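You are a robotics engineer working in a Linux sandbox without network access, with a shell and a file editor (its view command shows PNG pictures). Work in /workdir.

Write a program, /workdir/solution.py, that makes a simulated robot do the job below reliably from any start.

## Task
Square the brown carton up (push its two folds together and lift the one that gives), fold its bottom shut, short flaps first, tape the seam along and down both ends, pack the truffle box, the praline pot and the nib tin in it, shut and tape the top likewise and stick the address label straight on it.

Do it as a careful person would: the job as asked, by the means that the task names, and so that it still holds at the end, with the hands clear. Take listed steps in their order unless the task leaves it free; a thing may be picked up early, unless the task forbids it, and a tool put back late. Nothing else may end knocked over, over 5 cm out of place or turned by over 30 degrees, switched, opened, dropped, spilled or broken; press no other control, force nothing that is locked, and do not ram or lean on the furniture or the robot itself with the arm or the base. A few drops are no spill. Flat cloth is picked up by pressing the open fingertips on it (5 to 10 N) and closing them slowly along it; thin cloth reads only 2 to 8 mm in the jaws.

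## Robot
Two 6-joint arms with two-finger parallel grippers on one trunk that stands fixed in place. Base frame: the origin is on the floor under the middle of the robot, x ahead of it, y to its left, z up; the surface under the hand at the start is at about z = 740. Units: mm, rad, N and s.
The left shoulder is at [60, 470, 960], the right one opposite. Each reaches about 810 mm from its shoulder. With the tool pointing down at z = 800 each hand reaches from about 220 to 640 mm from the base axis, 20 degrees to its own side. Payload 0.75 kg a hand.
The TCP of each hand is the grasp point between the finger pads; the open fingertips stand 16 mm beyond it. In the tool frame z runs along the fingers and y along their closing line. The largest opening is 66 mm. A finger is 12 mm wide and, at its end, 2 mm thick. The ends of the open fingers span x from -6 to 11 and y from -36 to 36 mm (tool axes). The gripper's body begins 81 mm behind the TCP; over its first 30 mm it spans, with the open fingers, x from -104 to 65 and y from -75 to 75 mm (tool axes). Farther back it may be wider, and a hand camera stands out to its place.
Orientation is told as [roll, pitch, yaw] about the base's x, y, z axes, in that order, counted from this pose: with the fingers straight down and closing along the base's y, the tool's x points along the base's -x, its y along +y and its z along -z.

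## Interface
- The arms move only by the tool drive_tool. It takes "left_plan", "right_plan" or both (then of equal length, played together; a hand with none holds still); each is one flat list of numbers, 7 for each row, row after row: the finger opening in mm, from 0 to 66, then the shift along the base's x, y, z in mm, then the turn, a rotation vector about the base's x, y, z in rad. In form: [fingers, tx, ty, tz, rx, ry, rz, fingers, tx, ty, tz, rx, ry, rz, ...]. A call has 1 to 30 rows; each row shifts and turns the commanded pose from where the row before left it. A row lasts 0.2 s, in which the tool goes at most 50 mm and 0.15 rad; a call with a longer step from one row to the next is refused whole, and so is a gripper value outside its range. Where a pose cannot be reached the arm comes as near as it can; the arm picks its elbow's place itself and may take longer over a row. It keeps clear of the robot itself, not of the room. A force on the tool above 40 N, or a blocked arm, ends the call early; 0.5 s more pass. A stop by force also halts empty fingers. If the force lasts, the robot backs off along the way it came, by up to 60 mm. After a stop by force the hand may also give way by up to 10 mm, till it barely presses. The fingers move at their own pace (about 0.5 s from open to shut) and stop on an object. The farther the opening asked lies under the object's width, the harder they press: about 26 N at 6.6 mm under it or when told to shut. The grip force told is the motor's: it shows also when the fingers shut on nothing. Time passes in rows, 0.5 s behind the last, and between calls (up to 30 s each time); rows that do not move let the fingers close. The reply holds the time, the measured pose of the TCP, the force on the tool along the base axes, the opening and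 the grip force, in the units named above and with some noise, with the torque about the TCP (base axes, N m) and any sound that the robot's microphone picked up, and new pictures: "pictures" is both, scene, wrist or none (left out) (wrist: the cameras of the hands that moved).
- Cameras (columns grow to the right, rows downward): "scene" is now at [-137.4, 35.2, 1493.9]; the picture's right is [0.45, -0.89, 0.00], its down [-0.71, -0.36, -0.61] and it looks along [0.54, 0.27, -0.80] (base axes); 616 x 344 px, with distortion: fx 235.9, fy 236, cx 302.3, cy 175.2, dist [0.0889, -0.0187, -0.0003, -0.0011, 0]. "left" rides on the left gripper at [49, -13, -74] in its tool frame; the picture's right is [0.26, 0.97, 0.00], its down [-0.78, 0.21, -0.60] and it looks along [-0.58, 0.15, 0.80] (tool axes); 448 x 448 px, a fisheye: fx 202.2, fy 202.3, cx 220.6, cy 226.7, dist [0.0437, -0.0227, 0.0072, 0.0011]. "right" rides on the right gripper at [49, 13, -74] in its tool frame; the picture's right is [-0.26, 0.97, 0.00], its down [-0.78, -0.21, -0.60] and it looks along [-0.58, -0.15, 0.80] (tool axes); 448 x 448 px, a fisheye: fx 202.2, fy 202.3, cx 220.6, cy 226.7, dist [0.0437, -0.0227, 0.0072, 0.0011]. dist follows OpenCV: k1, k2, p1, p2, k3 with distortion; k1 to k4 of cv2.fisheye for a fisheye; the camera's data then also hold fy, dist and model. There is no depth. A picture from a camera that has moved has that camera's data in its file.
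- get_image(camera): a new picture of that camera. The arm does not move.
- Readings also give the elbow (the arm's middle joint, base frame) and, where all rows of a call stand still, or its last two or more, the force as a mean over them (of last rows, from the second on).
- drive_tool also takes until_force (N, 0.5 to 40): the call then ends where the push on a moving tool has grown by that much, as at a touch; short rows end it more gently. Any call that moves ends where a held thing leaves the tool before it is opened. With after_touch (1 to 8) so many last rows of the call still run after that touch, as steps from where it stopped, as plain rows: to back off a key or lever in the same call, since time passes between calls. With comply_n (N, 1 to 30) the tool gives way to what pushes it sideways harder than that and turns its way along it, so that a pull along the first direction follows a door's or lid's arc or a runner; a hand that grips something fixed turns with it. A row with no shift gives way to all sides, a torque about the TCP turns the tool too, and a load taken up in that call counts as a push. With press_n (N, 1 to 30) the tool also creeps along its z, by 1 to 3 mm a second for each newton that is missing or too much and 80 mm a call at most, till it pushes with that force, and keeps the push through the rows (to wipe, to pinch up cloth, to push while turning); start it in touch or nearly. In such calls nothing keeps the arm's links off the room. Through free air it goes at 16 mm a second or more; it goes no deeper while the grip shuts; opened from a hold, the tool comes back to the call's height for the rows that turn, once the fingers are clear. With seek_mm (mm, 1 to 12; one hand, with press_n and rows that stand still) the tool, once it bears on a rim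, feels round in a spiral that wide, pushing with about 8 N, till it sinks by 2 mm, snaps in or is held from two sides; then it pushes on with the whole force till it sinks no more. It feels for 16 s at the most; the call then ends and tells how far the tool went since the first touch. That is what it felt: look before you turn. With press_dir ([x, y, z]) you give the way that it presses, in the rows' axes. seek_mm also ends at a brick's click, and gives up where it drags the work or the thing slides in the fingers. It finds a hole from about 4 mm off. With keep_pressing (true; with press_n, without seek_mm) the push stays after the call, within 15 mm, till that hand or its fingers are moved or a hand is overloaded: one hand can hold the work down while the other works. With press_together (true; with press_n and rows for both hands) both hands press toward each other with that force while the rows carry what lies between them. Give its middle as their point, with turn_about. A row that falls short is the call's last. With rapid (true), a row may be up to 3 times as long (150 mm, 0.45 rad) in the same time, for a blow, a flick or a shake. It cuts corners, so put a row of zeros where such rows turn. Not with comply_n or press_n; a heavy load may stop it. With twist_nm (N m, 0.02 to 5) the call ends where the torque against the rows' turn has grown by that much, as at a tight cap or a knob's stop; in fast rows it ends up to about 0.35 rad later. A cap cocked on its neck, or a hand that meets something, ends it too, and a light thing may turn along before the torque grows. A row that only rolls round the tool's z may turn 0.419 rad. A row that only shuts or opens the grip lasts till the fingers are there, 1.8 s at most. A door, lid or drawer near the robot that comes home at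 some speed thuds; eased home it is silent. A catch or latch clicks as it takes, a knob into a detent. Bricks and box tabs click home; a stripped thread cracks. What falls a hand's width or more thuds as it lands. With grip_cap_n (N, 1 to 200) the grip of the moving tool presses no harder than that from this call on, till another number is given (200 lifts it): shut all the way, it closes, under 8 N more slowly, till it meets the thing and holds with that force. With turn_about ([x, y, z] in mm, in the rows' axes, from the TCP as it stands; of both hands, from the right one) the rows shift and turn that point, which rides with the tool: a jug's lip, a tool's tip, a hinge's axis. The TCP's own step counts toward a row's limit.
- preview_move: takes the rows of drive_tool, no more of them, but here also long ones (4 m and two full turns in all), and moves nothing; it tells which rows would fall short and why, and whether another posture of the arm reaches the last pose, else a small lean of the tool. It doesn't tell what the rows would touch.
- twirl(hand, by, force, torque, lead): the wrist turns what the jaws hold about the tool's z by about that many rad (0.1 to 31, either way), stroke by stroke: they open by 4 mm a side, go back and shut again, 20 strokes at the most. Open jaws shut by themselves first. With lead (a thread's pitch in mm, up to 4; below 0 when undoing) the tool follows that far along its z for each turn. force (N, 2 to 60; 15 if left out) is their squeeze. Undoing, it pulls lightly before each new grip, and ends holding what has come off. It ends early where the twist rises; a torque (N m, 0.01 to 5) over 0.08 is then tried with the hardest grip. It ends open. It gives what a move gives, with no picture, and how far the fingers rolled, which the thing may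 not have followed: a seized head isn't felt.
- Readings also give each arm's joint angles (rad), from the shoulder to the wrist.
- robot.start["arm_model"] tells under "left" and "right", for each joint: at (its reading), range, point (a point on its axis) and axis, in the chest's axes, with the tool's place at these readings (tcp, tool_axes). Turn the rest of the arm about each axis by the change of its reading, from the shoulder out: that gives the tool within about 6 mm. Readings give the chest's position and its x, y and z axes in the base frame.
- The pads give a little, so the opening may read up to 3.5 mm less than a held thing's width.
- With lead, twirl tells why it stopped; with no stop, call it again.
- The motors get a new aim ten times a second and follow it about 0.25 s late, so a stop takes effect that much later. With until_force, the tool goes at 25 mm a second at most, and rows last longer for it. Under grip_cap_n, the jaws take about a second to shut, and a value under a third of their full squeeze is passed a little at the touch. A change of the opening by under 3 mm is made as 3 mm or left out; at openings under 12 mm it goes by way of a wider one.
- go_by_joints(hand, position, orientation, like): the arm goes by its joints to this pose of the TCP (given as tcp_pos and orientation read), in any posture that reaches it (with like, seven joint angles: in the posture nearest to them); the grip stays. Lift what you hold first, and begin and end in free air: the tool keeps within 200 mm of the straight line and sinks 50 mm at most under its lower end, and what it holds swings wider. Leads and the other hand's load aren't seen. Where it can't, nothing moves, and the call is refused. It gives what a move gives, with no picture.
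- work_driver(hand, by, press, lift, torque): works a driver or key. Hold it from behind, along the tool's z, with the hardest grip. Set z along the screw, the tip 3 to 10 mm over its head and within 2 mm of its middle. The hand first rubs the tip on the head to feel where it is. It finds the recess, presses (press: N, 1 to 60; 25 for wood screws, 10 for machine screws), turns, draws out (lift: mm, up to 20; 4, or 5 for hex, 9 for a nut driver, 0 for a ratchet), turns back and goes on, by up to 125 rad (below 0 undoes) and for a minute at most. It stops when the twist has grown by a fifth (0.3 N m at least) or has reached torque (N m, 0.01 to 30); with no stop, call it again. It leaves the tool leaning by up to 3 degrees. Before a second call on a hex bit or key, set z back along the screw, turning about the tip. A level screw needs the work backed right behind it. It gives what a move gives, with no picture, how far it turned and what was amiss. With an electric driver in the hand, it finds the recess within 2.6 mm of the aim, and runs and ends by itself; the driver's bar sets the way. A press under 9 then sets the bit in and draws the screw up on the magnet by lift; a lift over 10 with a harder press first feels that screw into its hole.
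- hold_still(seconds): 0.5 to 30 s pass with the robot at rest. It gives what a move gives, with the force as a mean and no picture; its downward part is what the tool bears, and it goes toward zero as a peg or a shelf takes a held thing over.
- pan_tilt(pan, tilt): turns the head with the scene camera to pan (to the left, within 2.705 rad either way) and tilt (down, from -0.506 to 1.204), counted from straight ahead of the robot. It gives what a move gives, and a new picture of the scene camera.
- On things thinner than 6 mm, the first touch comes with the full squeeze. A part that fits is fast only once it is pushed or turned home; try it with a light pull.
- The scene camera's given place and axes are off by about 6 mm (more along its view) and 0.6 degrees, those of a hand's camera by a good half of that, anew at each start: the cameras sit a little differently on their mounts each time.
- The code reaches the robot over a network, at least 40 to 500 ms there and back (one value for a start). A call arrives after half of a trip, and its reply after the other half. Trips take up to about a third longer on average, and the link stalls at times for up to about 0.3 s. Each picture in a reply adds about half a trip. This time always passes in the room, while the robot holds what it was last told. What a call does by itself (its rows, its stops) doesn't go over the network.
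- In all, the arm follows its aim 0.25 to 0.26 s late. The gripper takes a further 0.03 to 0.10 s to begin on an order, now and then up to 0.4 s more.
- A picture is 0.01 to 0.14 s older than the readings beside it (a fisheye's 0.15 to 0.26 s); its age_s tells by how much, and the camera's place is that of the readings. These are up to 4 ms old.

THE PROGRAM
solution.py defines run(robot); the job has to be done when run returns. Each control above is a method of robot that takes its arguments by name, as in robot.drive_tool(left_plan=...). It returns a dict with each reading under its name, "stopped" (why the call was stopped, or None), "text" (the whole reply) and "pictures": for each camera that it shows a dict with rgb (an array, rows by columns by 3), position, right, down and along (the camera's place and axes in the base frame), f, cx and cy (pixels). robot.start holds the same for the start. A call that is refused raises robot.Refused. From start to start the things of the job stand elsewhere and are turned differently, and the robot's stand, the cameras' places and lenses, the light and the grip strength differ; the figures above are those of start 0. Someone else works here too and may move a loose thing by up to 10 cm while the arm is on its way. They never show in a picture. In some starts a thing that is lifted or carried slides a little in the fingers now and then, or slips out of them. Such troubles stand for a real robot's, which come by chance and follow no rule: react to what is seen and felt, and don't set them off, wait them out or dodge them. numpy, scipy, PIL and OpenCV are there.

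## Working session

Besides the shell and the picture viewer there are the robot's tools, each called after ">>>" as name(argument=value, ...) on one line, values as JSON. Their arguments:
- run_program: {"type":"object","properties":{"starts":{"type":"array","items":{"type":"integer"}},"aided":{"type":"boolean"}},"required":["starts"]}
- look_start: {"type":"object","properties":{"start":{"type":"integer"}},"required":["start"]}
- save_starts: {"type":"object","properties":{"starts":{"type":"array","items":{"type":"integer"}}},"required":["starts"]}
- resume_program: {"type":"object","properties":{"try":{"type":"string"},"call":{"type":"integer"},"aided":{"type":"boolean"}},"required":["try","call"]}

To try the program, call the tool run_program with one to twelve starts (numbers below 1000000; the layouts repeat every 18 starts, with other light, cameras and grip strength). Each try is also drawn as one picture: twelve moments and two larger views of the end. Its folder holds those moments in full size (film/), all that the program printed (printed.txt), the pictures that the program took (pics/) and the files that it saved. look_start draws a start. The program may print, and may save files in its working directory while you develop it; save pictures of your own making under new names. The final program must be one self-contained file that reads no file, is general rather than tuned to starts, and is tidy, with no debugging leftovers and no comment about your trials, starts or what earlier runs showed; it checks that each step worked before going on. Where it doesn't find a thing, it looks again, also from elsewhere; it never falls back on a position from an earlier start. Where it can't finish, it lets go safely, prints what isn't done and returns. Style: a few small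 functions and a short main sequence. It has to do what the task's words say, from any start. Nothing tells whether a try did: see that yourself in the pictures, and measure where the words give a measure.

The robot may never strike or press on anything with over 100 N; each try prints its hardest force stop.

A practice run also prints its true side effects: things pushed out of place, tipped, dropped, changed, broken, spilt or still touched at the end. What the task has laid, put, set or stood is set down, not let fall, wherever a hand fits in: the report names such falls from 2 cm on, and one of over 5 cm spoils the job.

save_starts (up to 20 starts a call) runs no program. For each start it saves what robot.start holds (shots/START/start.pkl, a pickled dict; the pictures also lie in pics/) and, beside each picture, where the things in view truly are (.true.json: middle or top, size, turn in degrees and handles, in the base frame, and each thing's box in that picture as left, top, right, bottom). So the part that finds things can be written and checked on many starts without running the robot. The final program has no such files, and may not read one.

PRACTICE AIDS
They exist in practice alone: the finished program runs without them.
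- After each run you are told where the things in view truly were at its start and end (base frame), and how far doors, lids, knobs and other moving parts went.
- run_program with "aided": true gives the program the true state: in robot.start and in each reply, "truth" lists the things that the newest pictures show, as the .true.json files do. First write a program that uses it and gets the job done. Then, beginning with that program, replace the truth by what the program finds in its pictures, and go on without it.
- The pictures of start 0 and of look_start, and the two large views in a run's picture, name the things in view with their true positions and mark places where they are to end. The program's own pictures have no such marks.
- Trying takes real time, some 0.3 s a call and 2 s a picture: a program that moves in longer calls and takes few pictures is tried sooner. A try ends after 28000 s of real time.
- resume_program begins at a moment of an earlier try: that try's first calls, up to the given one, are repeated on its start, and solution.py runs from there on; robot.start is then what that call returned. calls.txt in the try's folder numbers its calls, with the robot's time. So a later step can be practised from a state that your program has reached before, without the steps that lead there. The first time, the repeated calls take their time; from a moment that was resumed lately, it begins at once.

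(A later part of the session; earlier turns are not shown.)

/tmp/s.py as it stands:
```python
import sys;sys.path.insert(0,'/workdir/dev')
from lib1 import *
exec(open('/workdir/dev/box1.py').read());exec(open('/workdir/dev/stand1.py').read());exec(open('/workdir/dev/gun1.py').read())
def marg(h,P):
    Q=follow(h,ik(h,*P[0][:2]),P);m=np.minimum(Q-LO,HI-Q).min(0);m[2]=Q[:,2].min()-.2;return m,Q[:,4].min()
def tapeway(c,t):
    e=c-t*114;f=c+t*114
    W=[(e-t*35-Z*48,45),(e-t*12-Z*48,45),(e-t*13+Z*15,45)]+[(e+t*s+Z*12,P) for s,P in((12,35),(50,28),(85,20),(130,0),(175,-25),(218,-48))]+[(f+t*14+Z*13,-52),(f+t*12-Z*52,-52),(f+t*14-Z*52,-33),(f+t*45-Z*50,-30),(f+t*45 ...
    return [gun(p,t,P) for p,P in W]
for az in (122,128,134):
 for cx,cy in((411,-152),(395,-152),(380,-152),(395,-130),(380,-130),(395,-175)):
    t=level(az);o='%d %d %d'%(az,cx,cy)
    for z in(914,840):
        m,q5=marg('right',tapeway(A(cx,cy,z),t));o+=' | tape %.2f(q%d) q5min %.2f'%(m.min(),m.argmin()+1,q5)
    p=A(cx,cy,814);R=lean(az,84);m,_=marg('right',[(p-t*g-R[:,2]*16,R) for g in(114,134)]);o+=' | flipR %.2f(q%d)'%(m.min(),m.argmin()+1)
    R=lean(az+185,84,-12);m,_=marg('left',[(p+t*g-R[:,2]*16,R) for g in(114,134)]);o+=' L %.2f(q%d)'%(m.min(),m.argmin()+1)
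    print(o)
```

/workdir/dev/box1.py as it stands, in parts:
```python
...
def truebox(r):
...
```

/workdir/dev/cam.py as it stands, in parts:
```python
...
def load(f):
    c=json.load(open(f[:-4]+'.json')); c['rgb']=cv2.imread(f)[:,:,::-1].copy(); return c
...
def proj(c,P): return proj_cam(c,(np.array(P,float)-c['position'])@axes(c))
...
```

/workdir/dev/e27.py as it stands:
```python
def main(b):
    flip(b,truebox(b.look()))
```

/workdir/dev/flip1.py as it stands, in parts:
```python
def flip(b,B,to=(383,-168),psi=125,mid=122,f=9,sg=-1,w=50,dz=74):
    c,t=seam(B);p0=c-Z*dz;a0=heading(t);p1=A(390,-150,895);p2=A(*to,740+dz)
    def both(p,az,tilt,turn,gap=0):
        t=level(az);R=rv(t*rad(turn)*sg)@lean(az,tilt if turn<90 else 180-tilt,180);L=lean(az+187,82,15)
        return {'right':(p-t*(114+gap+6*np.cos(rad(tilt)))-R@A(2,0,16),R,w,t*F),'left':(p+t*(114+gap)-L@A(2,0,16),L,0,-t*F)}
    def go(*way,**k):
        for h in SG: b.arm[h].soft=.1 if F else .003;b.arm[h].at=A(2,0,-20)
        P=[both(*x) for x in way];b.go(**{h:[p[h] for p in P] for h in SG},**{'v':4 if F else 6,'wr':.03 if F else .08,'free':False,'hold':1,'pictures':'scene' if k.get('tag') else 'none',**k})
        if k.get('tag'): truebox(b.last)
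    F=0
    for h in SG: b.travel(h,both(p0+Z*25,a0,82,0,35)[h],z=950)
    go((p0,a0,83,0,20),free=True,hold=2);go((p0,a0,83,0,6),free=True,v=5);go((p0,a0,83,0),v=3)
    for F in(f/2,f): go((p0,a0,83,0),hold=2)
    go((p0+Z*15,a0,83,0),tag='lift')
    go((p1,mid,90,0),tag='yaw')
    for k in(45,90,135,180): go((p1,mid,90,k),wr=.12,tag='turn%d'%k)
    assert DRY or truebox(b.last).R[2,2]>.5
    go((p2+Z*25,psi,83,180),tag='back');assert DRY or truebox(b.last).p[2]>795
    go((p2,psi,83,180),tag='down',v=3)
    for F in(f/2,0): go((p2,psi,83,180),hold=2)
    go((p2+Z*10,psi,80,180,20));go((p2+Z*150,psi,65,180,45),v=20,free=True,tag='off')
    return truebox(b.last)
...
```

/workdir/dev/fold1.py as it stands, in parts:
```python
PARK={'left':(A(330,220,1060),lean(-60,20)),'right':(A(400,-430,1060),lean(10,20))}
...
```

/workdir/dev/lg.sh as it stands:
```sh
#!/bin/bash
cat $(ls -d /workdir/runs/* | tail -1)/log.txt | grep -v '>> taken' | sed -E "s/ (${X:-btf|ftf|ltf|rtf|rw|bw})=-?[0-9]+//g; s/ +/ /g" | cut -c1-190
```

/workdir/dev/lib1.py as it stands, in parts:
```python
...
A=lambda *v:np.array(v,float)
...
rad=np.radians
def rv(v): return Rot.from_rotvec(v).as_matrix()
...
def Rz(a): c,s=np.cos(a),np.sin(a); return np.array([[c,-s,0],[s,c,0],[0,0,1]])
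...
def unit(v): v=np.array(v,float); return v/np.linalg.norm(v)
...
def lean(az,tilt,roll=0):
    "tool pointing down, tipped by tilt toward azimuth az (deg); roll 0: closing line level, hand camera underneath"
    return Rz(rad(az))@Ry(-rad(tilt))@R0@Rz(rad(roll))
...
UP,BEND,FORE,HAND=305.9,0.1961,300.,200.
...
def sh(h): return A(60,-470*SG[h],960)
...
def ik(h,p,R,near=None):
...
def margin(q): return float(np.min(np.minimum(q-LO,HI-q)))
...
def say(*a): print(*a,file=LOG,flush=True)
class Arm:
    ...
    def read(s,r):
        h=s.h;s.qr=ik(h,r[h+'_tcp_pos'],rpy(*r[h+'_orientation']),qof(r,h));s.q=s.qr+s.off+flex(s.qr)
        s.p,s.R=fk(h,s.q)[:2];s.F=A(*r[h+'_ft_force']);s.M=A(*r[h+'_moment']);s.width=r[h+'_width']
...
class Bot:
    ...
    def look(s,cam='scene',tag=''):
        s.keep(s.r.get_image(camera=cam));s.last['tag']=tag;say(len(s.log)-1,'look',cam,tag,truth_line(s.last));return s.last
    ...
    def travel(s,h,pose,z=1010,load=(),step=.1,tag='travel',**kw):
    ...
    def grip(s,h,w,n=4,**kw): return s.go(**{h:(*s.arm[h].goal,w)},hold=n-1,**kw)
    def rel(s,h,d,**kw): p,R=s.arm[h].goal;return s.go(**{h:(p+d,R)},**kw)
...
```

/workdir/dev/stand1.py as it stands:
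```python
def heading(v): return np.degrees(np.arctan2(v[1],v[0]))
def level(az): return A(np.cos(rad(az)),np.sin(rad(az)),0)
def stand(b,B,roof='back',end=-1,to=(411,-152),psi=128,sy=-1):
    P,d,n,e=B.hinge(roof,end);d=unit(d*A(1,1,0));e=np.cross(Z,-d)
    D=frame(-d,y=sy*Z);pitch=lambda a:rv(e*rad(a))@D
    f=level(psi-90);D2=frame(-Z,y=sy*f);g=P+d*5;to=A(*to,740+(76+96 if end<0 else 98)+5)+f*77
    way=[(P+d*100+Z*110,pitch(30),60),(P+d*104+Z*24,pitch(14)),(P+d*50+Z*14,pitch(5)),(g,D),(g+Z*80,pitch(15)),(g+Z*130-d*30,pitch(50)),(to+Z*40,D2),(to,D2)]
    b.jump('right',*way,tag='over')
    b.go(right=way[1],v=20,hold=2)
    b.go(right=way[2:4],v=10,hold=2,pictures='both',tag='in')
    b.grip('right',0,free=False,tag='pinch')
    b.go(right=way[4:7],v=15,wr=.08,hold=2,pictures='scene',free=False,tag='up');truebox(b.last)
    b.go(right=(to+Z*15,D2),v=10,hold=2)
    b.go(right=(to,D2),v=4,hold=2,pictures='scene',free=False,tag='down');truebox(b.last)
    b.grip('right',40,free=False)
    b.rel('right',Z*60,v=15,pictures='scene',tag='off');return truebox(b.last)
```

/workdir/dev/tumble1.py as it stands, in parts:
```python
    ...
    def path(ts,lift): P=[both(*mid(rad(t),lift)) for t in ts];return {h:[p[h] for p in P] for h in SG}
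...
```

View /tmp/m.png

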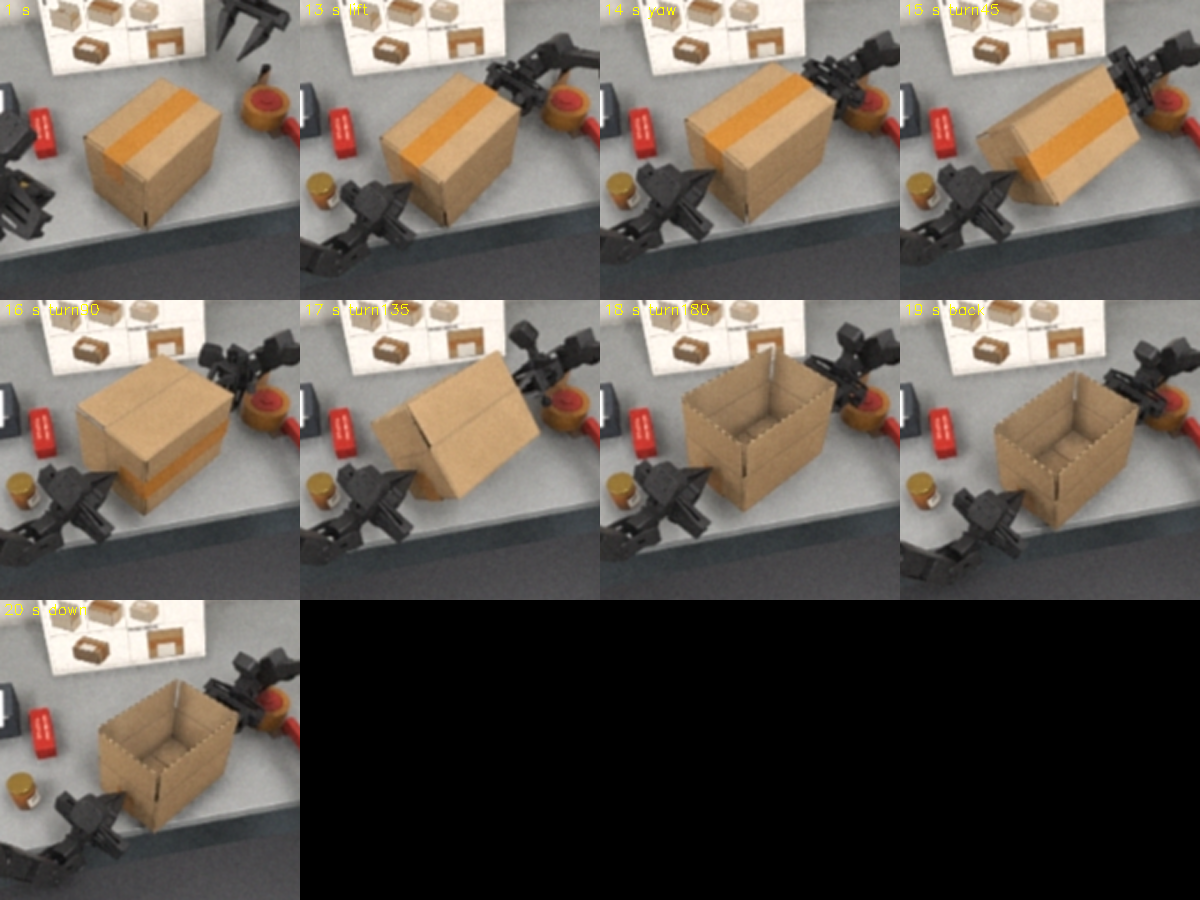

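View /workdir/runs/050_start0/film.png

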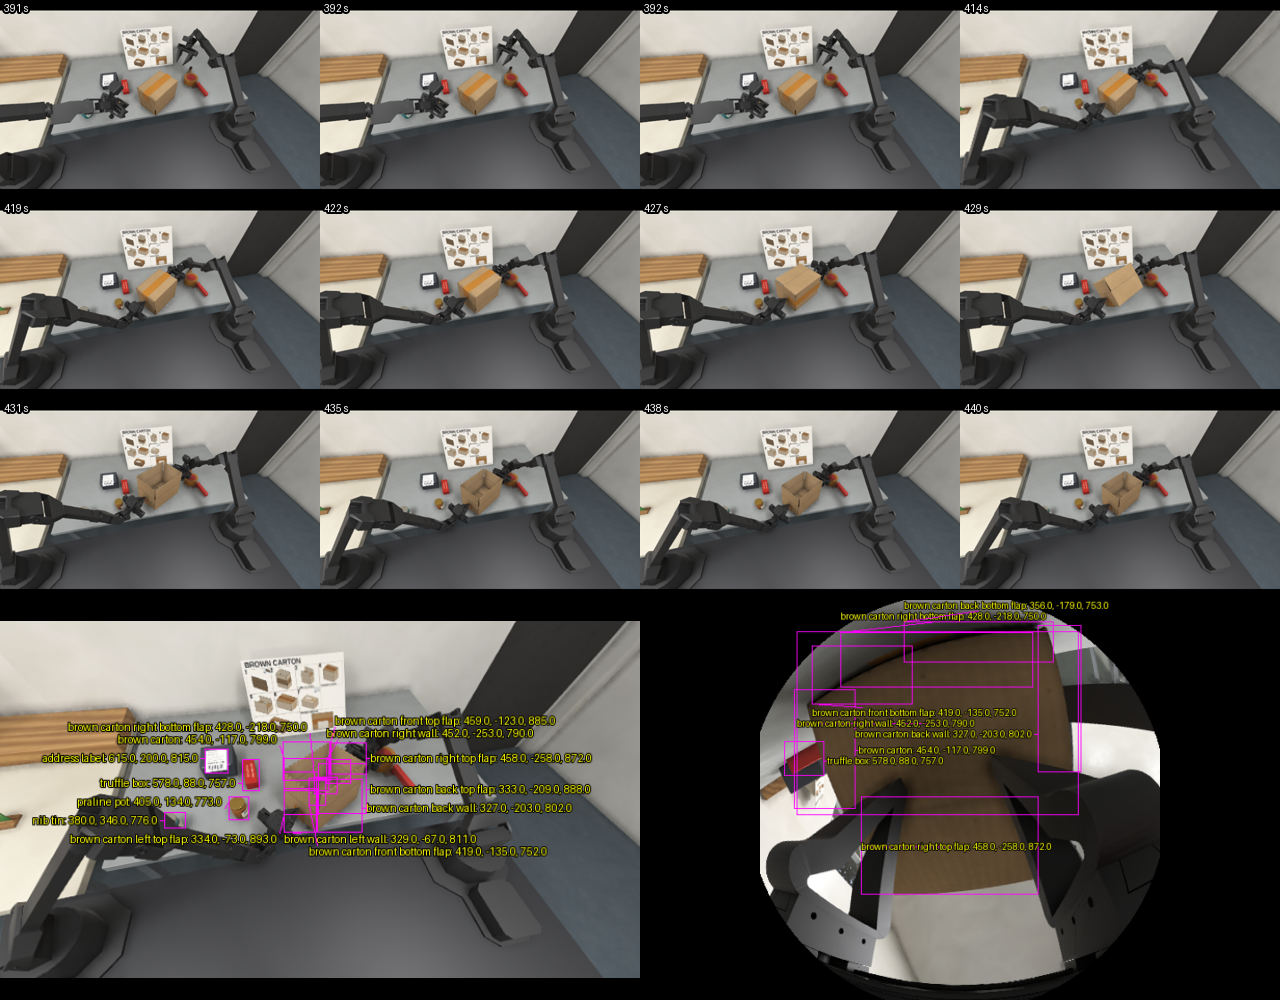

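```bash
cd /workdir; cat dev/layouts.py; python3 dev/layouts.py
```

```text
import json,glob,numpy as np,cv2,pickle
ims=[]
for s in range(18):
    T={}
    for f in glob.glob('/workdir/shots/%d/pics/*.true.json'%s):
        d=json.load(open(f))
        for t in (d if isinstance(d,list) else d['things']): T[t['name']]=t
    im=np.full((230,400,3),255,np.uint8);P=lambda p:(int(190-p[1]*.3),int(280-p[0]*.3))
    for v in range(-600,900,100):
        cv2.line(im,P((v,-700)),P((v,700)),(200,200,200) if v!=400 else (255,150,150));cv2.line(im,P((0,v)),P((1000,v)),(225,225,225) if v else (255,150,150))
    def box(c,yaw,a,b,col):
        u=np.array([np.cos(np.radians(yaw)),np.sin(np.radians(yaw))]);v=np.array([-u[1],u[0]])
        cv2.polylines(im,[np.array([P(np.array(c[:2])+i*u*a/2+j*v*b/2) for i,j in((1,1),(1,-1),(-1,-1),(-1,1))])],True,col,2)
    for n,col in(('truffle box',(0,0,255)),('praline pot',(0,160,255)),('nib tin',(160,160,0)),('address label',(0,0,0)),('red tape gun',(0,0,150)),('label feeder',(99,99,99))):
        if n in T: t=T[n];box(t['centre'],t['yaw'],*t['size'][:2],col)
    t=T['brown carton inside'];y=np.radians(t['yaw']);u=np.array([np.cos(y),np.sin(y)]);v=np.array([-u[1],u[0]])
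    c=np.array(t['top'][:2])+v*42+u*75;box(c,t['yaw'],370,246,(50,100,150))
    cv2.putText(im,str(s),(3,14),0,.5,(0,0,0));ims.append(im)
    print(s,c.round(),t['yaw']+90,t['size'],[ (T[n]['centre'][:2],T[n]['yaw']) for n in('red tape gun',) if n in T],sorted(set(T)-{n for n in T if 'brown' in n}-{'truffle box','praline pot','nib tin','address label','red tape gun'}))
ims+=[ims[0]*0]*2
cv2.imwrite('/tmp/m.png',np.vstack([np.hstack(ims[i:i+4]) for i in range(0,20,4)]))
0 [ 480. -130.] 0.0 [208.0, 138.0] [] []
1 [ 480. -130.] 0.0 [208.0, 138.0] [] ['label feeder']
2 [ 512. -187.] 1.0 [208.0, 138.0] [] ['label feeder']
3 [ 464. -162.] 21.0 [208.0, 138.0] [] ['label feeder']
4 [ 384. -223.] 12.0 [208.0, 138.0] [] ['label feeder']
5 [ 507. -128.] 0.0 [208.0, 138.0] [] ['label feeder']
6 [ 425. -179.] 24.0 [208.0, 138.0] [] ['label feeder']
7 [ 455. -180.] -6.0 [208.0, 138.0] [] ['label feeder']
8 [ 490. -181.] -11.0 [208.0, 138.0] [] []
9 [ 490. -141.] 8.0 [208.0, 138.0] [] ['label feeder']
10 [ 430. -180.] 0.0 [208.0, 138.0] [] ['label feeder']
11 [ 450. -144.] -10.0 [208.0, 138.0] [] ['label feeder']
12 [ 432. -110.] -3.0 [208.0, 138.0] [] ['label feeder']
13 [ 389. -107.] -25.0 [208.0, 138.0] [] ['label feeder']
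14 [ 501. -212.] -16.0 [208.0, 138.0] [([481.0, -527.0], 8.0)] ['label feeder']
15 [ 430. -180.] 0.0 [208.0, 138.0] [] ['label feeder']
16 [ 480. -130.] 0.0 [208.0, 138.0] [] ['label feeder']
17 [ 480. -130.] 0.0 [208.0, 138.0] [] ['label feeder']
```

View /tmp/m.png

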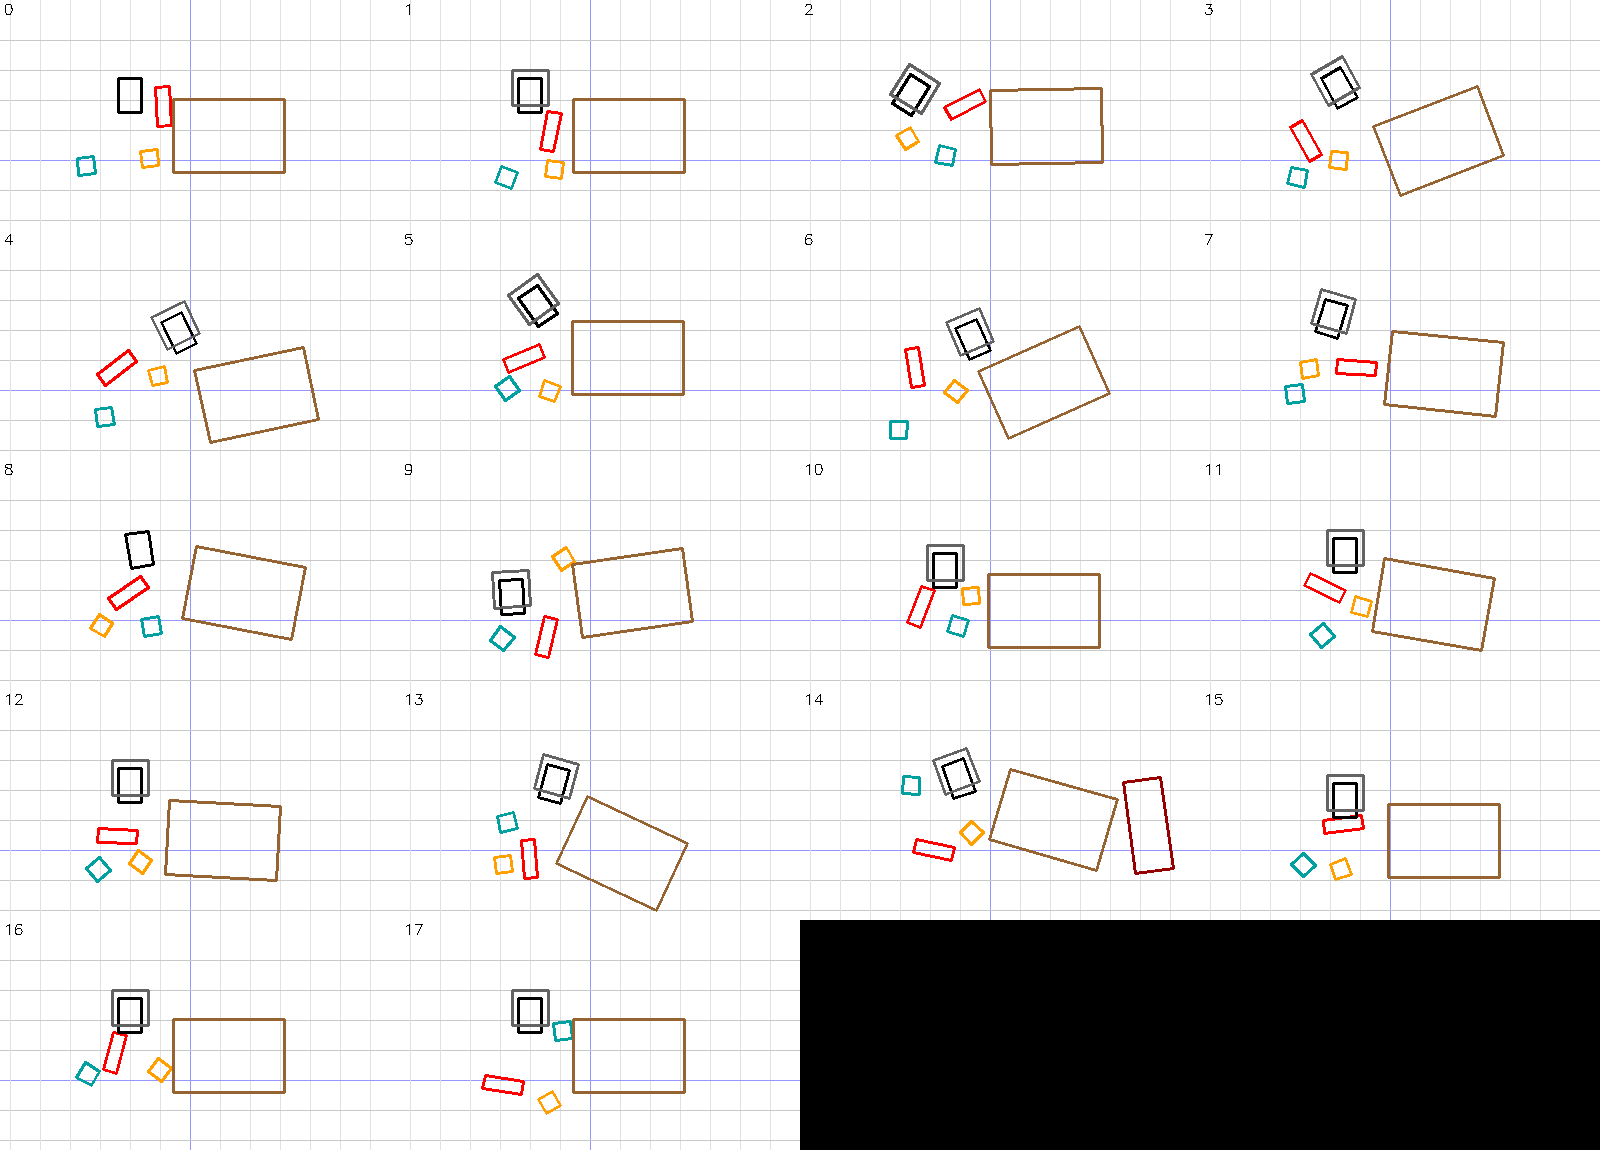

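```bash
cd /workdir; cat dev/cam.py; cat > /tmp/d.py <<'E'
import sys,pickle,cv2,numpy as np
sys.path.insert(0,'/workdir/dev')
from cam import *
L=pickle.load(open('/workdir/runs/050_start0/log.pkl','rb'));c=L[1]['pictures']['scene']
im=cv2.resize(np.clip(c['rgb'][:,:,::-1]*1.8,0,255).astype(np.uint8),None,fx=2,fy=2,interpolation=cv2.INTER_CUBIC)
for x in(150,200,250):
    for y in range(-600,601,50):
        u=proj(c,[x,y,833])*2+.5;cv2.circle(im,(int(u[0]),int(u[1])),2,(0,0,255) if x==200 else (0,255,0),-1)
cv2.imwrite('/tmp/m.png',im)
E
python3 /tmp/d.py
```

```text
import numpy as np,cv2,json
def load(f):
    c=json.load(open(f[:-4]+'.json')); c['rgb']=cv2.imread(f)[:,:,::-1].copy(); return c
def axes(c): return np.c_[c['right'],c['down'],c['along']]
def proj_cam(c,P):
    d=np.array(c['dist'],float)
    if c['model']=='fisheye':
        r=np.hypot(P[...,0],P[...,1])+1e-9;t=np.arctan2(r,P[...,2]);t2=t*t
        k=t*(1+t2*(d[0]+t2*(d[1]+t2*(d[2]+t2*d[3]))))/r
        x,y=P[...,0]*k,P[...,1]*k
    else:
        a,b=P[...,0]/P[...,2],P[...,1]/P[...,2];r2=a*a+b*b;k=1+r2*(d[0]+r2*(d[1]+r2*d[4]))
        x=a*k+2*d[2]*a*b+d[3]*(r2+2*a*a);y=b*k+d[2]*(r2+2*b*b)+2*d[3]*a*b
    return np.stack([c['f']*x+c['cx'],c['fy']*y+c['cy']],-1)
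def proj(c,P): return proj_cam(c,(np.array(P,float)-c['position'])@axes(c))
def ray_cam(c,uv):
    uv=np.array(uv,float);d=np.array(c['dist'],float)
    x,y=(uv[...,0]-c['cx'])/c['f'],(uv[...,1]-c['cy'])/c['fy']
    if c['model']=='fisheye':
        r=np.hypot(x,y)+1e-9;t=r.copy()
        for _ in range(10): t2=t*t;t=r/(1+t2*(d[0]+t2*(d[1]+t2*(d[2]+t2*d[3]))))
        return np.stack([np.sin(t)*x/r,np.sin(t)*y/r,np.cos(t)],-1)
    a,b=x.copy(),y.copy()
    for _ in range(20):
        r2=a*a+b*b;k=1+r2*(d[0]+r2*(d[1]+r2*d[4]))
        a,b=(x-2*d[2]*a*b-d[3]*(r2+2*a*a))/k,(y-d[2]*(r2+2*b*b)-2*d[3]*a*b)/k
    v=np.stack([a,b,np.ones_like(a)],-1);return v/np.linalg.norm(v,axis=-1,keepdims=True)
def ray(c,uv): return ray_cam(c,uv)@axes(c).T
def onz(c,uv,z):
    v=ray(c,uv);p=np.array(c['position']);return p+v*((z-p[2])/v[...,2])[...,None]
def rect(c,o,u,v,W,H,s=1.):
    i,j=np.meshgrid((np.arange(int(W*s))/s-W/2),(np.arange(int(H*s))/s-H/2))
    m=proj(c,np.array(o,float)+i[...,None]*np.array(u,float)+j[...,None]*np.array(v,float)).astype(np.float32)
    return cv2.remap(c['rgb'],m[...,0],m[...,1],cv2.INTER_CUBIC)
```

View /tmp/m.png

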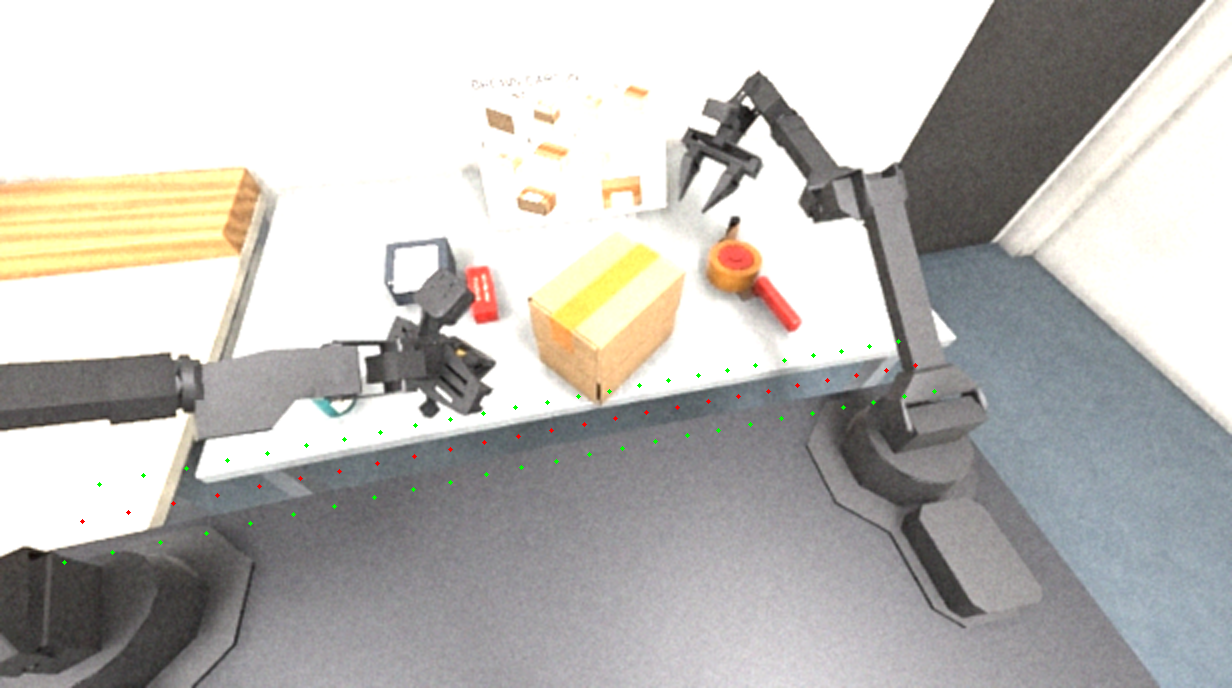

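```bash
cd /workdir
python3 - <<'E'
s=open('/workdir/dev/flip1.py').read()
s=s.replace("L=lean(az+187,82,15)","L=lean(az+184,79,15)").replace("(p+t*(114+gap)-L@A(2,0,16)","(p+t*(114+gap)-rv(t*rad(turn)*sg)@Z*13-L@A(2,0,16)").replace("to=(383,-168),psi=125,mid=122","to=(390,-168),psi=124,mid=122")
s=s.replace("for k in(45,90,135,180): go((p1,mid,90,k),wr=.12,tag='turn%d'%k)","go(*[(p1,mid,90,k) for k in range(20,181,20)],wr=.12,tag='turn')")
s=s.replace("soft=.1 if F","soft=.03 if F")
open('/workdir/dev/flip1.py','w').write(s)
E
cat dev/box1.py dev/stand1.py dev/fold1.py dev/gun1.py dev/flip1.py dev/e27.py | dev/mk.sh; Q=1 python3 dev/dry.py 042 13 | cut -c1-130 | tail -14
```

```text
      q [ 1.2   0.75  1.94 -2.72  0.96  2.7 ] [0.11 1.16 0.98 1.16 1.94 0.89]
      q [ 1.2   0.76  1.92 -2.72  0.94  2.69] [0.12 1.15 1.01 1.16 1.92 0.88]
      q [ 1.2   0.76  1.92 -2.72  0.94  2.69] [0.12 1.15 1.01 1.16 1.92 0.88]
      q [ 1.2   0.76  1.92 -2.72  0.94  2.69] [0.12 1.15 1.01 1.16 1.92 0.88]
      q [ 1.2   0.71  1.93 -2.72  0.91  2.68] [0.12 1.11 1.03 1.17 1.93 0.9 ]
      q [ 1.18  0.59  1.97 -2.82  0.82  2.7 ] [0.08 0.94 1.33 1.25 1.93 0.81]
      q [ 1.18  0.52  1.98 -2.8   0.76  2.67] [ 0.08  0.94  1.33  1.25  1.93 -2.33]
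      q [ 1.23  0.71  1.87 -2.72  0.85  2.66] [ 0.06  1.03  1.25  1.11  1.88 -2.39]
      q [ 1.23  0.78  1.85 -2.74  0.9   2.68] [ 0.06  1.09  1.22  1.1   1.87 -2.42]
      q [ 1.23  0.78  1.85 -2.74  0.9   2.68] [ 0.06  1.09  1.22  1.1   1.87 -2.42]
      q [ 1.23  0.78  1.85 -2.74  0.9   2.68] [ 0.06  1.09  1.22  1.1   1.87 -2.42]
      q [ 1.24  0.72  1.94 -2.73  0.93  2.69] [ 0.03  1.07  1.19  1.06  1.88 -2.38]
      q [ 1.26  0.29  2.06 -2.56  0.66  2.47] [ 0.01  0.72  1.15  0.94  1.93 -2.12]
ok
```

>>> resume_program(try="042_start0", call=160, aided=true)

```text
start 0: the program ran to its end; ended at 441 s after 21 calls; force stops 0; side effects: none; picture: runs/051_start0/film.png
truly, at the start (base frame, mm): truffle box middle [578.0, 88.0, 757.0], turned 3.0 degrees; brown carton inside top [438.0, -55.0, 818.0], turned -90.0 degrees; praline pot middle [405.0, 134.0, 773.0], turned 6.0 degrees; nib tin middle [380.0, 346.0, 776.0], turned 5.0 degrees; address label middle [615.0, 200.0, 815.0], turned -90.0 degrees; brown carton left bottom flap middle [398.0, -20.0, 748.0], turned to 0.0 degrees (shut 90.0, open 0.0); brown carton front bottom flap middle [394.0, -55.0, 742.0], turned to 0.0 degrees (shut 90.0, open 0.0); brown carton back bottom flap middle [394.0, -205.0, 751.0], turned to 0.0 degrees (shut 90.0, open 0.0); brown carton left wall middle [480.0, -20.0, 748.0], turned to 2.0 degrees (shut 90.0, open 0.0); brown carton back wall middle [480.0, -205.0, 751.0], turned to 178.0 degrees (shut 90.0, open 0.0); brown carton left top flap middle [562.0, -20.0, 748.0], turned to 0.0 degrees (shut 90.0, open 0.0); brown carton front top flap middle [566.0, -55.0, 742.0], turned to 0.0 degrees (shut 90.0, open 0.0)
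truly, at the end (base frame, mm): brown carton middle [452.0, -117.0, 790.0], turned -54.0 degrees; truffle box middle [578.0, 88.0, 757.0], turned 3.0 degrees; praline pot middle [405.0, 134.0, 773.0], turned 6.0 degrees; nib tin middle [380.0, 346.0, 776.0], turned 5.0 degrees; address label middle [615.0, 200.0, 815.0], turned -90.0 degrees; brown carton right top flap middle [455.0, -253.0, 872.0], turned to 0.0 degrees (shut 90.0, open 0.0); brown carton left top flap middle [324.0, -72.0, 872.0], turned to -0.0 degrees (shut 90.0, open 0.0); brown carton right wall middle [455.0, -253.0, 790.0], turned to 89.5 degrees (shut 90.0, open 0.0); brown carton back top flap middle [328.0, -207.0, 876.0], turned to 0.8 degrees (shut 90.0, open 0.0); brown carton left wall middle [324.0, -72.0, 790.0], turned to 89.5 degrees (shut 90.0, open 0.0); brown carton front top flap middle [451.0, -117.0, 876.0], turned to 0.4 degrees (shut 90.0, open 0.0); brown carton right bottom flap middle [433.0, -222.0, 746.0], turned to 89.9 degrees (shut 90.0, open 0.0); red tape gun middle [504.0, -457.0, 769.0], turned 9.0 degrees; brown carton back wall middle [328.0, -208.0, 790.0], turned to 90.5 degrees (shut 90.0, open 0.0); brown carton left bottom flap middle [347.0, -102.0, 746.0], turned to 89.9 degrees (shut 90.0, open 0.0); brown carton back bottom flap middle [359.0, -185.0, 742.0], turned to 90.2 degrees (shut 90.0, open 0.0)
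truly, parts that move: brown carton left bottom flap turns from 90 (shut) to 0 (open) degrees: 0 at the start, 0 to 90 on the way, 89.9 at the end; brown carton front bottom flap turns from 90 (shut) to 0 (open) degrees: 0 at the start, 0 to 90.2 on the way, 90.2 at the end; brown carton back bottom flap turns from 90 (shut) to 0 (open) degrees: 0 at the start, 0 to 90.3 on the way, 90.2 at the end; brown carton left wall turns from 90 (shut) to 0 (open) degrees: 2 at the start, 2 to 89.5 on the way, 89.5 at the end; brown carton back wall turns from 90 (shut) to 0 (open) degrees: 178 at the start, 90.5 to 178 on the way, 90.5 at the end; brown carton left top flap turns from 90 (shut) to 0 (open) degrees: 0 at the start, 0 to 0 on the way, -0 at the end; brown carton front top flap turns from 90 (shut) to 0 (open) degrees: 0 at the start, 0 to 0.4 on the way, 0.4 at the end; brown carton right wall turns from 90 (shut) to 0 (open) degrees: 89.5 at the start, 89.5 to 89.5 on the way, 89.5 at the end
```

```bash
cd /workdir; X='bbf|fbf|lbf|lw|rbf' dev/lg.sh | tail -28; tail -3 runs/051*/calls.txt | cut -c1-100
```

```text
1 look scene 
 box [ 407. -140. 864.] a [-0.6 0.8 -0. ] c [ 0. 0. -1.] th 90 n10 e0.5
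4 travel t401 L [305 -8 847] e[-1.9 1.3 -9.7] 1.1d F[-2 4 4] w0.0 | 
7 travel t411 R [ 503 -270 856] e[-3.2 2.4 -9.5] 1.1d F[-10 -1 3] w49.7 | 
8 t413 L [317 -20 829] e[ 0.2 1.2 -3. ] 0.9d F[-2 4 4] w0.0 R [ 499 -261 839] e[ 1.5 -0.4 -1.5] 0.2d F[2 0 2] w49.7 |
9 t414 L [325 -32 831] e[ 0.7 -0.1 -1.1] 0.3d F[-2 5 3] w0.0 R [ 491 -251 838] e[ 1.6 -1.7 -1.7] 0.3d F[12 0 -5] w49.7 |
10 t415 L [329 -36 831] e[ 0.3 0.6 -0.6] 0.7d F[-2 6 3] w0.0 R [ 486 -244 839] e[ 0.6 -0.2 -0.7] 0.2d F[12 1 -6] w49.7 |
11 t416 L [329 -37 832] e[ 0.3 -0.4 -0.4] 0.6d F[-8 12 2] w0.0 R [ 485 -244 841] e[-0.7 0.2 0.6] 0.3d F[15 -7 -5] w49.9 |
12 t417 L [330 -37 831] e[ 1.3 0.2 -0.7] 0.6d F[-10 17 5] w0.0 R [ 485 -243 842] e[-0.2 0.9 2.4] 0.4d F[ 8 -13 -3] w49.9 |
13 lift t419 L [331 -37 836] e[ 2.6 0.4 -10.7] 1.4d F[ -6 5 -11] w0.0 R [ 486 -242 858] e[0.4 2.3 3. ] 0.6d F[ 18 -13 -4] w49.9 |
 box [ 405. -134. 876.] a [-0.6 0.8 -0.06] c [ 0.04 -0.04 -1. ] th 90 n11 e1.3
14 yaw t422 L [320 -42 882] e[-0. -0.7 -4.6] 0.9d F[-7 6 -9] w0.0 R [ 459 -259 894] e[0.1 1.1 1.5] 0.5d F[ 14 -14 -4] w49.9 |
 box [ 386. -146. 918.] a [-0.54 0.84 -0.03] c [ 0.02 -0.02 -1. ] th 90 n11 e1.5
15 turn t429 L [329 -35 911] e[ 8.6 5.8 -2.3] 1.2d F[-7 12 -4] w0.0 R [ 457 -259 897] e[-1.9 1.4 0.4] 0.5d F[ 12 -14 -5] w49.9 |
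 box [ 392. -139. 877.] a [-0.52 0.85 0.06] c [ 0.04 -0.04 1. ] th 90 n12 e2.0
 box [ 392. -139. 877.] a [-0.52 0.85 0.06] c [ 0.04 -0.04 1. ] th 90 n12 e2.0
16 back t432 L [324 -56 855] e[ 8. 5.5 -1.7] 0.9d F[-11 22 5] w0.0 R [ 462 -274 844] e[-0.8 2. 1.1] 0.6d F[ 7 -15 0] w49.9 |
 box [ 393. -157. 822.] a [-0.56 0.83 0.06] c [ 0.03 -0.05 1. ] th 90 n12 e1.5
 box [ 393. -157. 822.] a [-0.56 0.83 0.06] c [ 0.03 -0.05 1. ] th 90 n12 e1.5
17 down t435 L [325 -56 831] e[ 8.1 5.3 -1.3] 1.2d F[-10 18 5] w0.0 R [ 462 -275 819] e[-1.2 1.5 1.2] 0.7d F[ 1 -13 2] w49.9 |
 box [ 393. -158. 797.] a [-0.55 0.83 0.06] c [ 0.03 -0.05 1. ] th 90 n12 e1.9
18 t436 L [320 -59 829] e[ 3.5 3.1 -3.2] 0.8d F[-6 11 2] w0.0 R [ 461 -275 818] e[-1.5 0.9 0.3] 0.5d F[ 0 -7 2] w49.9 |
19 t438 L [318 -61 830] e[ 1.3 0.9 -2.3] 0.5d F[-1 6 3] w0.0 R [ 462 -277 817] e[-1. -0.5 -0.7] 0.3d F[-2 -1 1] w49.7 |
20 t439 L [307 -46 841] e[ 1.7 -0.9 -0.7] 0.5d F[ 3 -7 -6] w0.0 R [ 472 -292 829] e[-1.9 1. 0.2] 0.7d F[ 1 1 -4] w49.7 |
21 off t441 L [293 -25 988] e[ 2.1 -0.7 6.1] 0.6d F[ 2 -7 -5] w0.0 R [ 487 -311 974] e[-0.6 2.2 1.2] 0.6d F[ 3 1 -5] w49.7 |
 box [ 390. -162. 790.] a [-0.59 0.81 0. ] c [ 0. -0. 1.] th 90 n11 e1.1
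 box [ 390. -162. 790.] a [-0.59 0.81 0. ] c [ 0. -0. 1.] th 90 n11 e1.1
179 437.5 s drive_tool
180 439.0 s drive_tool
181 441.4 s drive_tool
```

```bash
cd /workdir
cat > dev/pack1.py <<'E'
def grid(*axes): return np.stack(np.meshgrid(*axes),-1).reshape(-1,len(axes))
def hull(w):
    P=[grid((2-a,2+a),(-w/2-t,-w/2,w/2,w/2+t),[z]) for z,a,t in((16,6,2),(-14,19,15),(-45,30,28))]
    return np.vstack(P+[grid((-25,25),(-75,-38,0,38,75),(-72,-100)),grid((37,62),(-25,25),(-62,-86)),grid((-45,-104),(-22,22),(-95,-130)),grid((-25,25),(-30,30),(-140,-200))])
OPEN=hull(66)
def clearance(P,things):
    c=99
    for p,az,half,top in things:
        d=abs((P-p)@Rz(rad(az)))[:,:2]-half
        c=min(c,np.maximum(np.linalg.norm(np.maximum(d,0),axis=1)+np.minimum(d.max(1),0),P[:,2]-top).min())
    return c
def ease(h,p,R,things):
    q=ik(h,p,R);w=p-R[:,2]*HAND
    return min(clearance(p+OPEN@R.T,things),100*margin(q),100*q[4]-25,600-np.linalg.norm(w-sh(h)),max(w[0]-205,w[2]-865))
SIZE={'truffle box':(65,22.5,34),'praline pot':(27,27,67),'nib tin':(28,28,72),'label feeder':(75,60,75)}
def prism(n,p,az): return (A(p[0],p[1],0),az,A(*SIZE[n][:2]),740+SIZE[n][2])
def plan(n,p,yaw,things,tilt,off):
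    box=n=='truffle box';z=740+SIZE[n][2]-(4 if box else 10);best=(-99,)
    p=A(p[0],p[1],z);picks={t:max((ease('left',p,lean(a,t),things)-t/20,a) for a in((yaw,yaw+180) if box else range(-180,180,15))) for t in(0,12,24,36)}
    for x,y,az in grid(range(310,530,25),range(0,140,20),range(20,110,20)):
        H=A(x,y,z);foot=grid((-1,0,1),(-1,1),[0])*SIZE[n]@Rz(rad(az)).T+H*A(1,1,0)
        s=min(clearance(foot,things)+5,foot[:,0].min()-255,ease('right',H+level(az)*off,lean(az,tilt),things))
        if s<best[0]: continue
        for t,(e,a) in picks.items():
            for a2 in((az,az-180) if box else range(-120,1,40)):
                k=min(s,e,ease('left',H,lean(a2,t),things),25)+.1*min(s,25)+.1*min(e,25)-5
                if k>best[0]: best=(k,(p,lean(a,t)),(H,lean(a2,t)),(H+level(az)*off,lean(az,tilt)),(x,y,az,t,a,a2,round(s),round(e)))
    return best
def take(b,h,p,R,F=12):
    b.travel(h,(p+Z*90,R,66),z=940 if h=='right' else 900)
    b.go(**{h:(p+Z*25,R)},v=15,hold=2,pictures='wrist');b.go(**{h:(p,R)},v=8,hold=2)
    b.grip(h,0,n=7,grip_cap_n=F,free=False,tag='grip')
    b.rel(h,Z*100,v=12,hold=2,pictures='both',tag='lift')
def pack(b,B,n,things,a,s,tilt,off,yaw=0):
    t=b.T[n];k,pick,put,again,info=plan(n,t['centre'],t['yaw'],things,tilt,off);say(n,k,info)
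    take(b,'left',*pick);p,R=put;hang=[(0,0,75)]
    b.travel('left',(p+Z*100,R),z=850,load=hang)
    b.go(left=(p+Z*15,R),v=12,hold=2);b.go(left=(p,R),v=4,hold=2,free=False,tag='down');b.grip('left',66,free=False)
    b.rel('left',Z*100,v=15);b.travel('left',PARK['left'],z=900,pictures='scene');say(b.T[n],p)
    c=A(*b.T[n]['centre']);take(b,'right',again[0]+(c-p)*A(1,1,0),again[1])
    t=unit(B.R[:,0]*A(1,1,0));t*=np.sign(t[1]);f=np.cross(t,Z);p=B.p*A(1,1,0)+t*a+f*s+Z*(p[2]+5);R=lean(heading(f*s)+yaw,tilt)
    b.rel('right',Z*90,v=15)
    b.travel('right',(p+Z*190,R),z=930,load=hang,pictures='both');say(b.T[n])
    b.go(right=(p+Z*165,R),v=10,hold=2)
    for z in(120,70,25): b.go(right=(p+Z*z,R),v=10,hold=2,pictures='both',tag='z%d'%z);truebox(b.last)
    b.go(right=(p,R),v=4,hold=2,free=False,pictures='both',tag='down');truebox(b.last)
    b.grip('right',2*SIZE[n][1]+10,free=False)
    b.rel('right',Z*180,v=12,pictures='both',tag='out');B=truebox(b.last);say(b.T[n],(A(*b.T[n]['centre'])-B.p)@np.c_[t,f,Z]);return B
E
cat > dev/e29.py <<'E'
def main(b):
    b.r.pan_tilt(pan=.1,tilt=.95);B=truebox(b.look());b.travel('left',PARK['left'],z=950);b.travel('right',(A(420,-330,1060),lean(20,20)),z=960);b.look()
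    todo=['truffle box','praline pot','nib tin']
    for k in((-20,20,26,20),(33,32,22,0),(33,-32,22,0,-10)):
        n=todo.pop(0);things=[prism(m,b.T[m]['centre'],b.T[m]['yaw']) for m in todo]+[prism('label feeder',(625,200),0),(B.p*A(1,1,0),heading(B.R[:,0]),A(114,79),916)]
        B=pack(b,B,n,things,*k)
E
cat > /tmp/t.py <<'E'
import sys,json,glob,time;sys.path.insert(0,'/workdir/dev')
from lib1 import *
for f in('box1','stand1','pack1'): exec(open('/workdir/dev/%s.py'%f).read())
for s in range(18):
    T={}
    for f in glob.glob('/workdir/shots/%d/pics/*.true.json'%s):
        d=json.load(open(f))
        for t in (d if isinstance(d,list) else d['things']): T[t['name']]=t
    todo=['truffle box','praline pot','nib tin'];o='%d'%s;t0=time.time()
    for tilt,off in((26,20),(22,0),(22,0)):
        n=todo.pop(0);L=T['address label']
        things=[prism(m,T[m]['centre'],T[m]['yaw']) for m in todo]+[prism('label feeder',A(*L['centre'])+level(L['yaw']+90)*10,L['yaw']+90),(A(390,-165,0),125,A(114,79),916)]
        r=plan(n,T[n]['centre'],T[n]['yaw'],things,tilt,off);o+=' | %.0f %s'%(r[0],np.array(r[-1]).astype(int))
    print(o,'%.1fs'%(time.time()-t0))
E
python3 /tmp/t.py | sed -E 's/ +/ /g'
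```

```text
0 | -0 [310 40 100 24 3 100 22 2] | 25 [ 335 60 20 0 90 -120 30 56] | 25 [ 335 60 20 0 120 -120 30 46] 0.3s
1 | 14 [310 40 100 12 349 100 16 21] | 25 [ 335 60 20 0 90 -120 30 60] | 25 [ 335 60 20 0 105 -120 30 46] 0.3s
2 | 10 [310 40 100 24 -62 -80 22 11] | 25 [ 335 60 20 0 -15 -120 30 40] | 25 [ 335 60 20 0 90 -120 30 58] 0.3s
3 | 25 [335 80 60 0 209 60 25 31] | 25 [ 335 60 20 0 90 -120 30 65] | 25 [ 335 60 20 0 120 -120 30 44] 0.3s
4 | 25 [335 80 60 12 -52 60 25 36] | 25 [ 335 60 20 0 -15 -120 30 41] | 25 [ 335 60 20 0 105 -120 30 41] 0.3s
5 | 21 [310 40 100 0 112 100 22 34] | 25 [ 335 60 20 0 90 -120 30 58] | 25 [ 335 60 20 0 105 -120 30 56] 0.3s
6 | 18 [310 40 100 0 8 100 20 54] | 25 [ 335 60 20 0 0 -120 30 54] | 25 [ 335 60 20 0 105 -120 30 35] 0.3s
7 | 25 [335 80 60 0 86 60 27 27] | 25 [ 335 60 20 0 -30 -120 30 37] | 25 [ 335 60 20 0 120 -120 30 50] 0.3s
8 | 13 [ 460 20 80 24 -55 -100 15 17] | 22 [ 335 60 40 0 105 -120 22 49] | 25 [ 335 60 20 0 90 -120 30 61] 0.3s
9 | 25 [335 80 60 0 -13 60 27 31] | 25 [ 335 60 20 36 -45 -120 30 25] | 25 [ 335 60 20 0 0 -120 30 43] 0.3s
10 | 9 [310 40 80 0 340 80 11 34] | 20 [ 310 40 20 12 30 -120 20 21] | 25 [ 335 60 20 0 90 -120 30 57] 0.3s
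11 | 2 [ 335 60 100 12 -117 100 23 4] | 25 [ 335 60 20 0 165 -120 30 39] | 25 [ 335 60 20 0 90 -120 30 53] 0.3s
12 | 21 [310 40 100 0 268 100 22 28] | 25 [ 335 60 20 0 90 -120 30 62] | 25 [ 335 60 20 0 105 -120 30 43] 0.3s
13 | 11 [335 80 60 12 184 60 27 12] | 25 [ 335 60 20 0 90 -120 30 45] | 25 [ 335 60 20 0 -15 -120 30 60] 0.3s
14 | 25 [335 80 80 0 258 80 25 48] | 25 [ 335 60 20 12 -60 -120 30 40] | 25 [ 335 60 20 12 -15 -120 30 32] 0.3s
15 | -31 [310 40 100 36 277 100 22 -25] | 25 [ 335 60 20 0 90 -120 30 58] | 25 [ 335 60 20 0 105 -120 30 46] 0.5s
16 | 19 [310 40 100 0 -16 100 22 20] | 25 [ 335 60 20 0 165 -120 30 43] | 25 [ 335 60 20 0 120 -120 30 53] 0.3s
17 | 18 [435 40 60 0 81 60 19 42] | 25 [ 335 60 20 0 75 -120 30 61] | 12 [ 335 60 20 24 -90 -120 30 13] 0.4s
```

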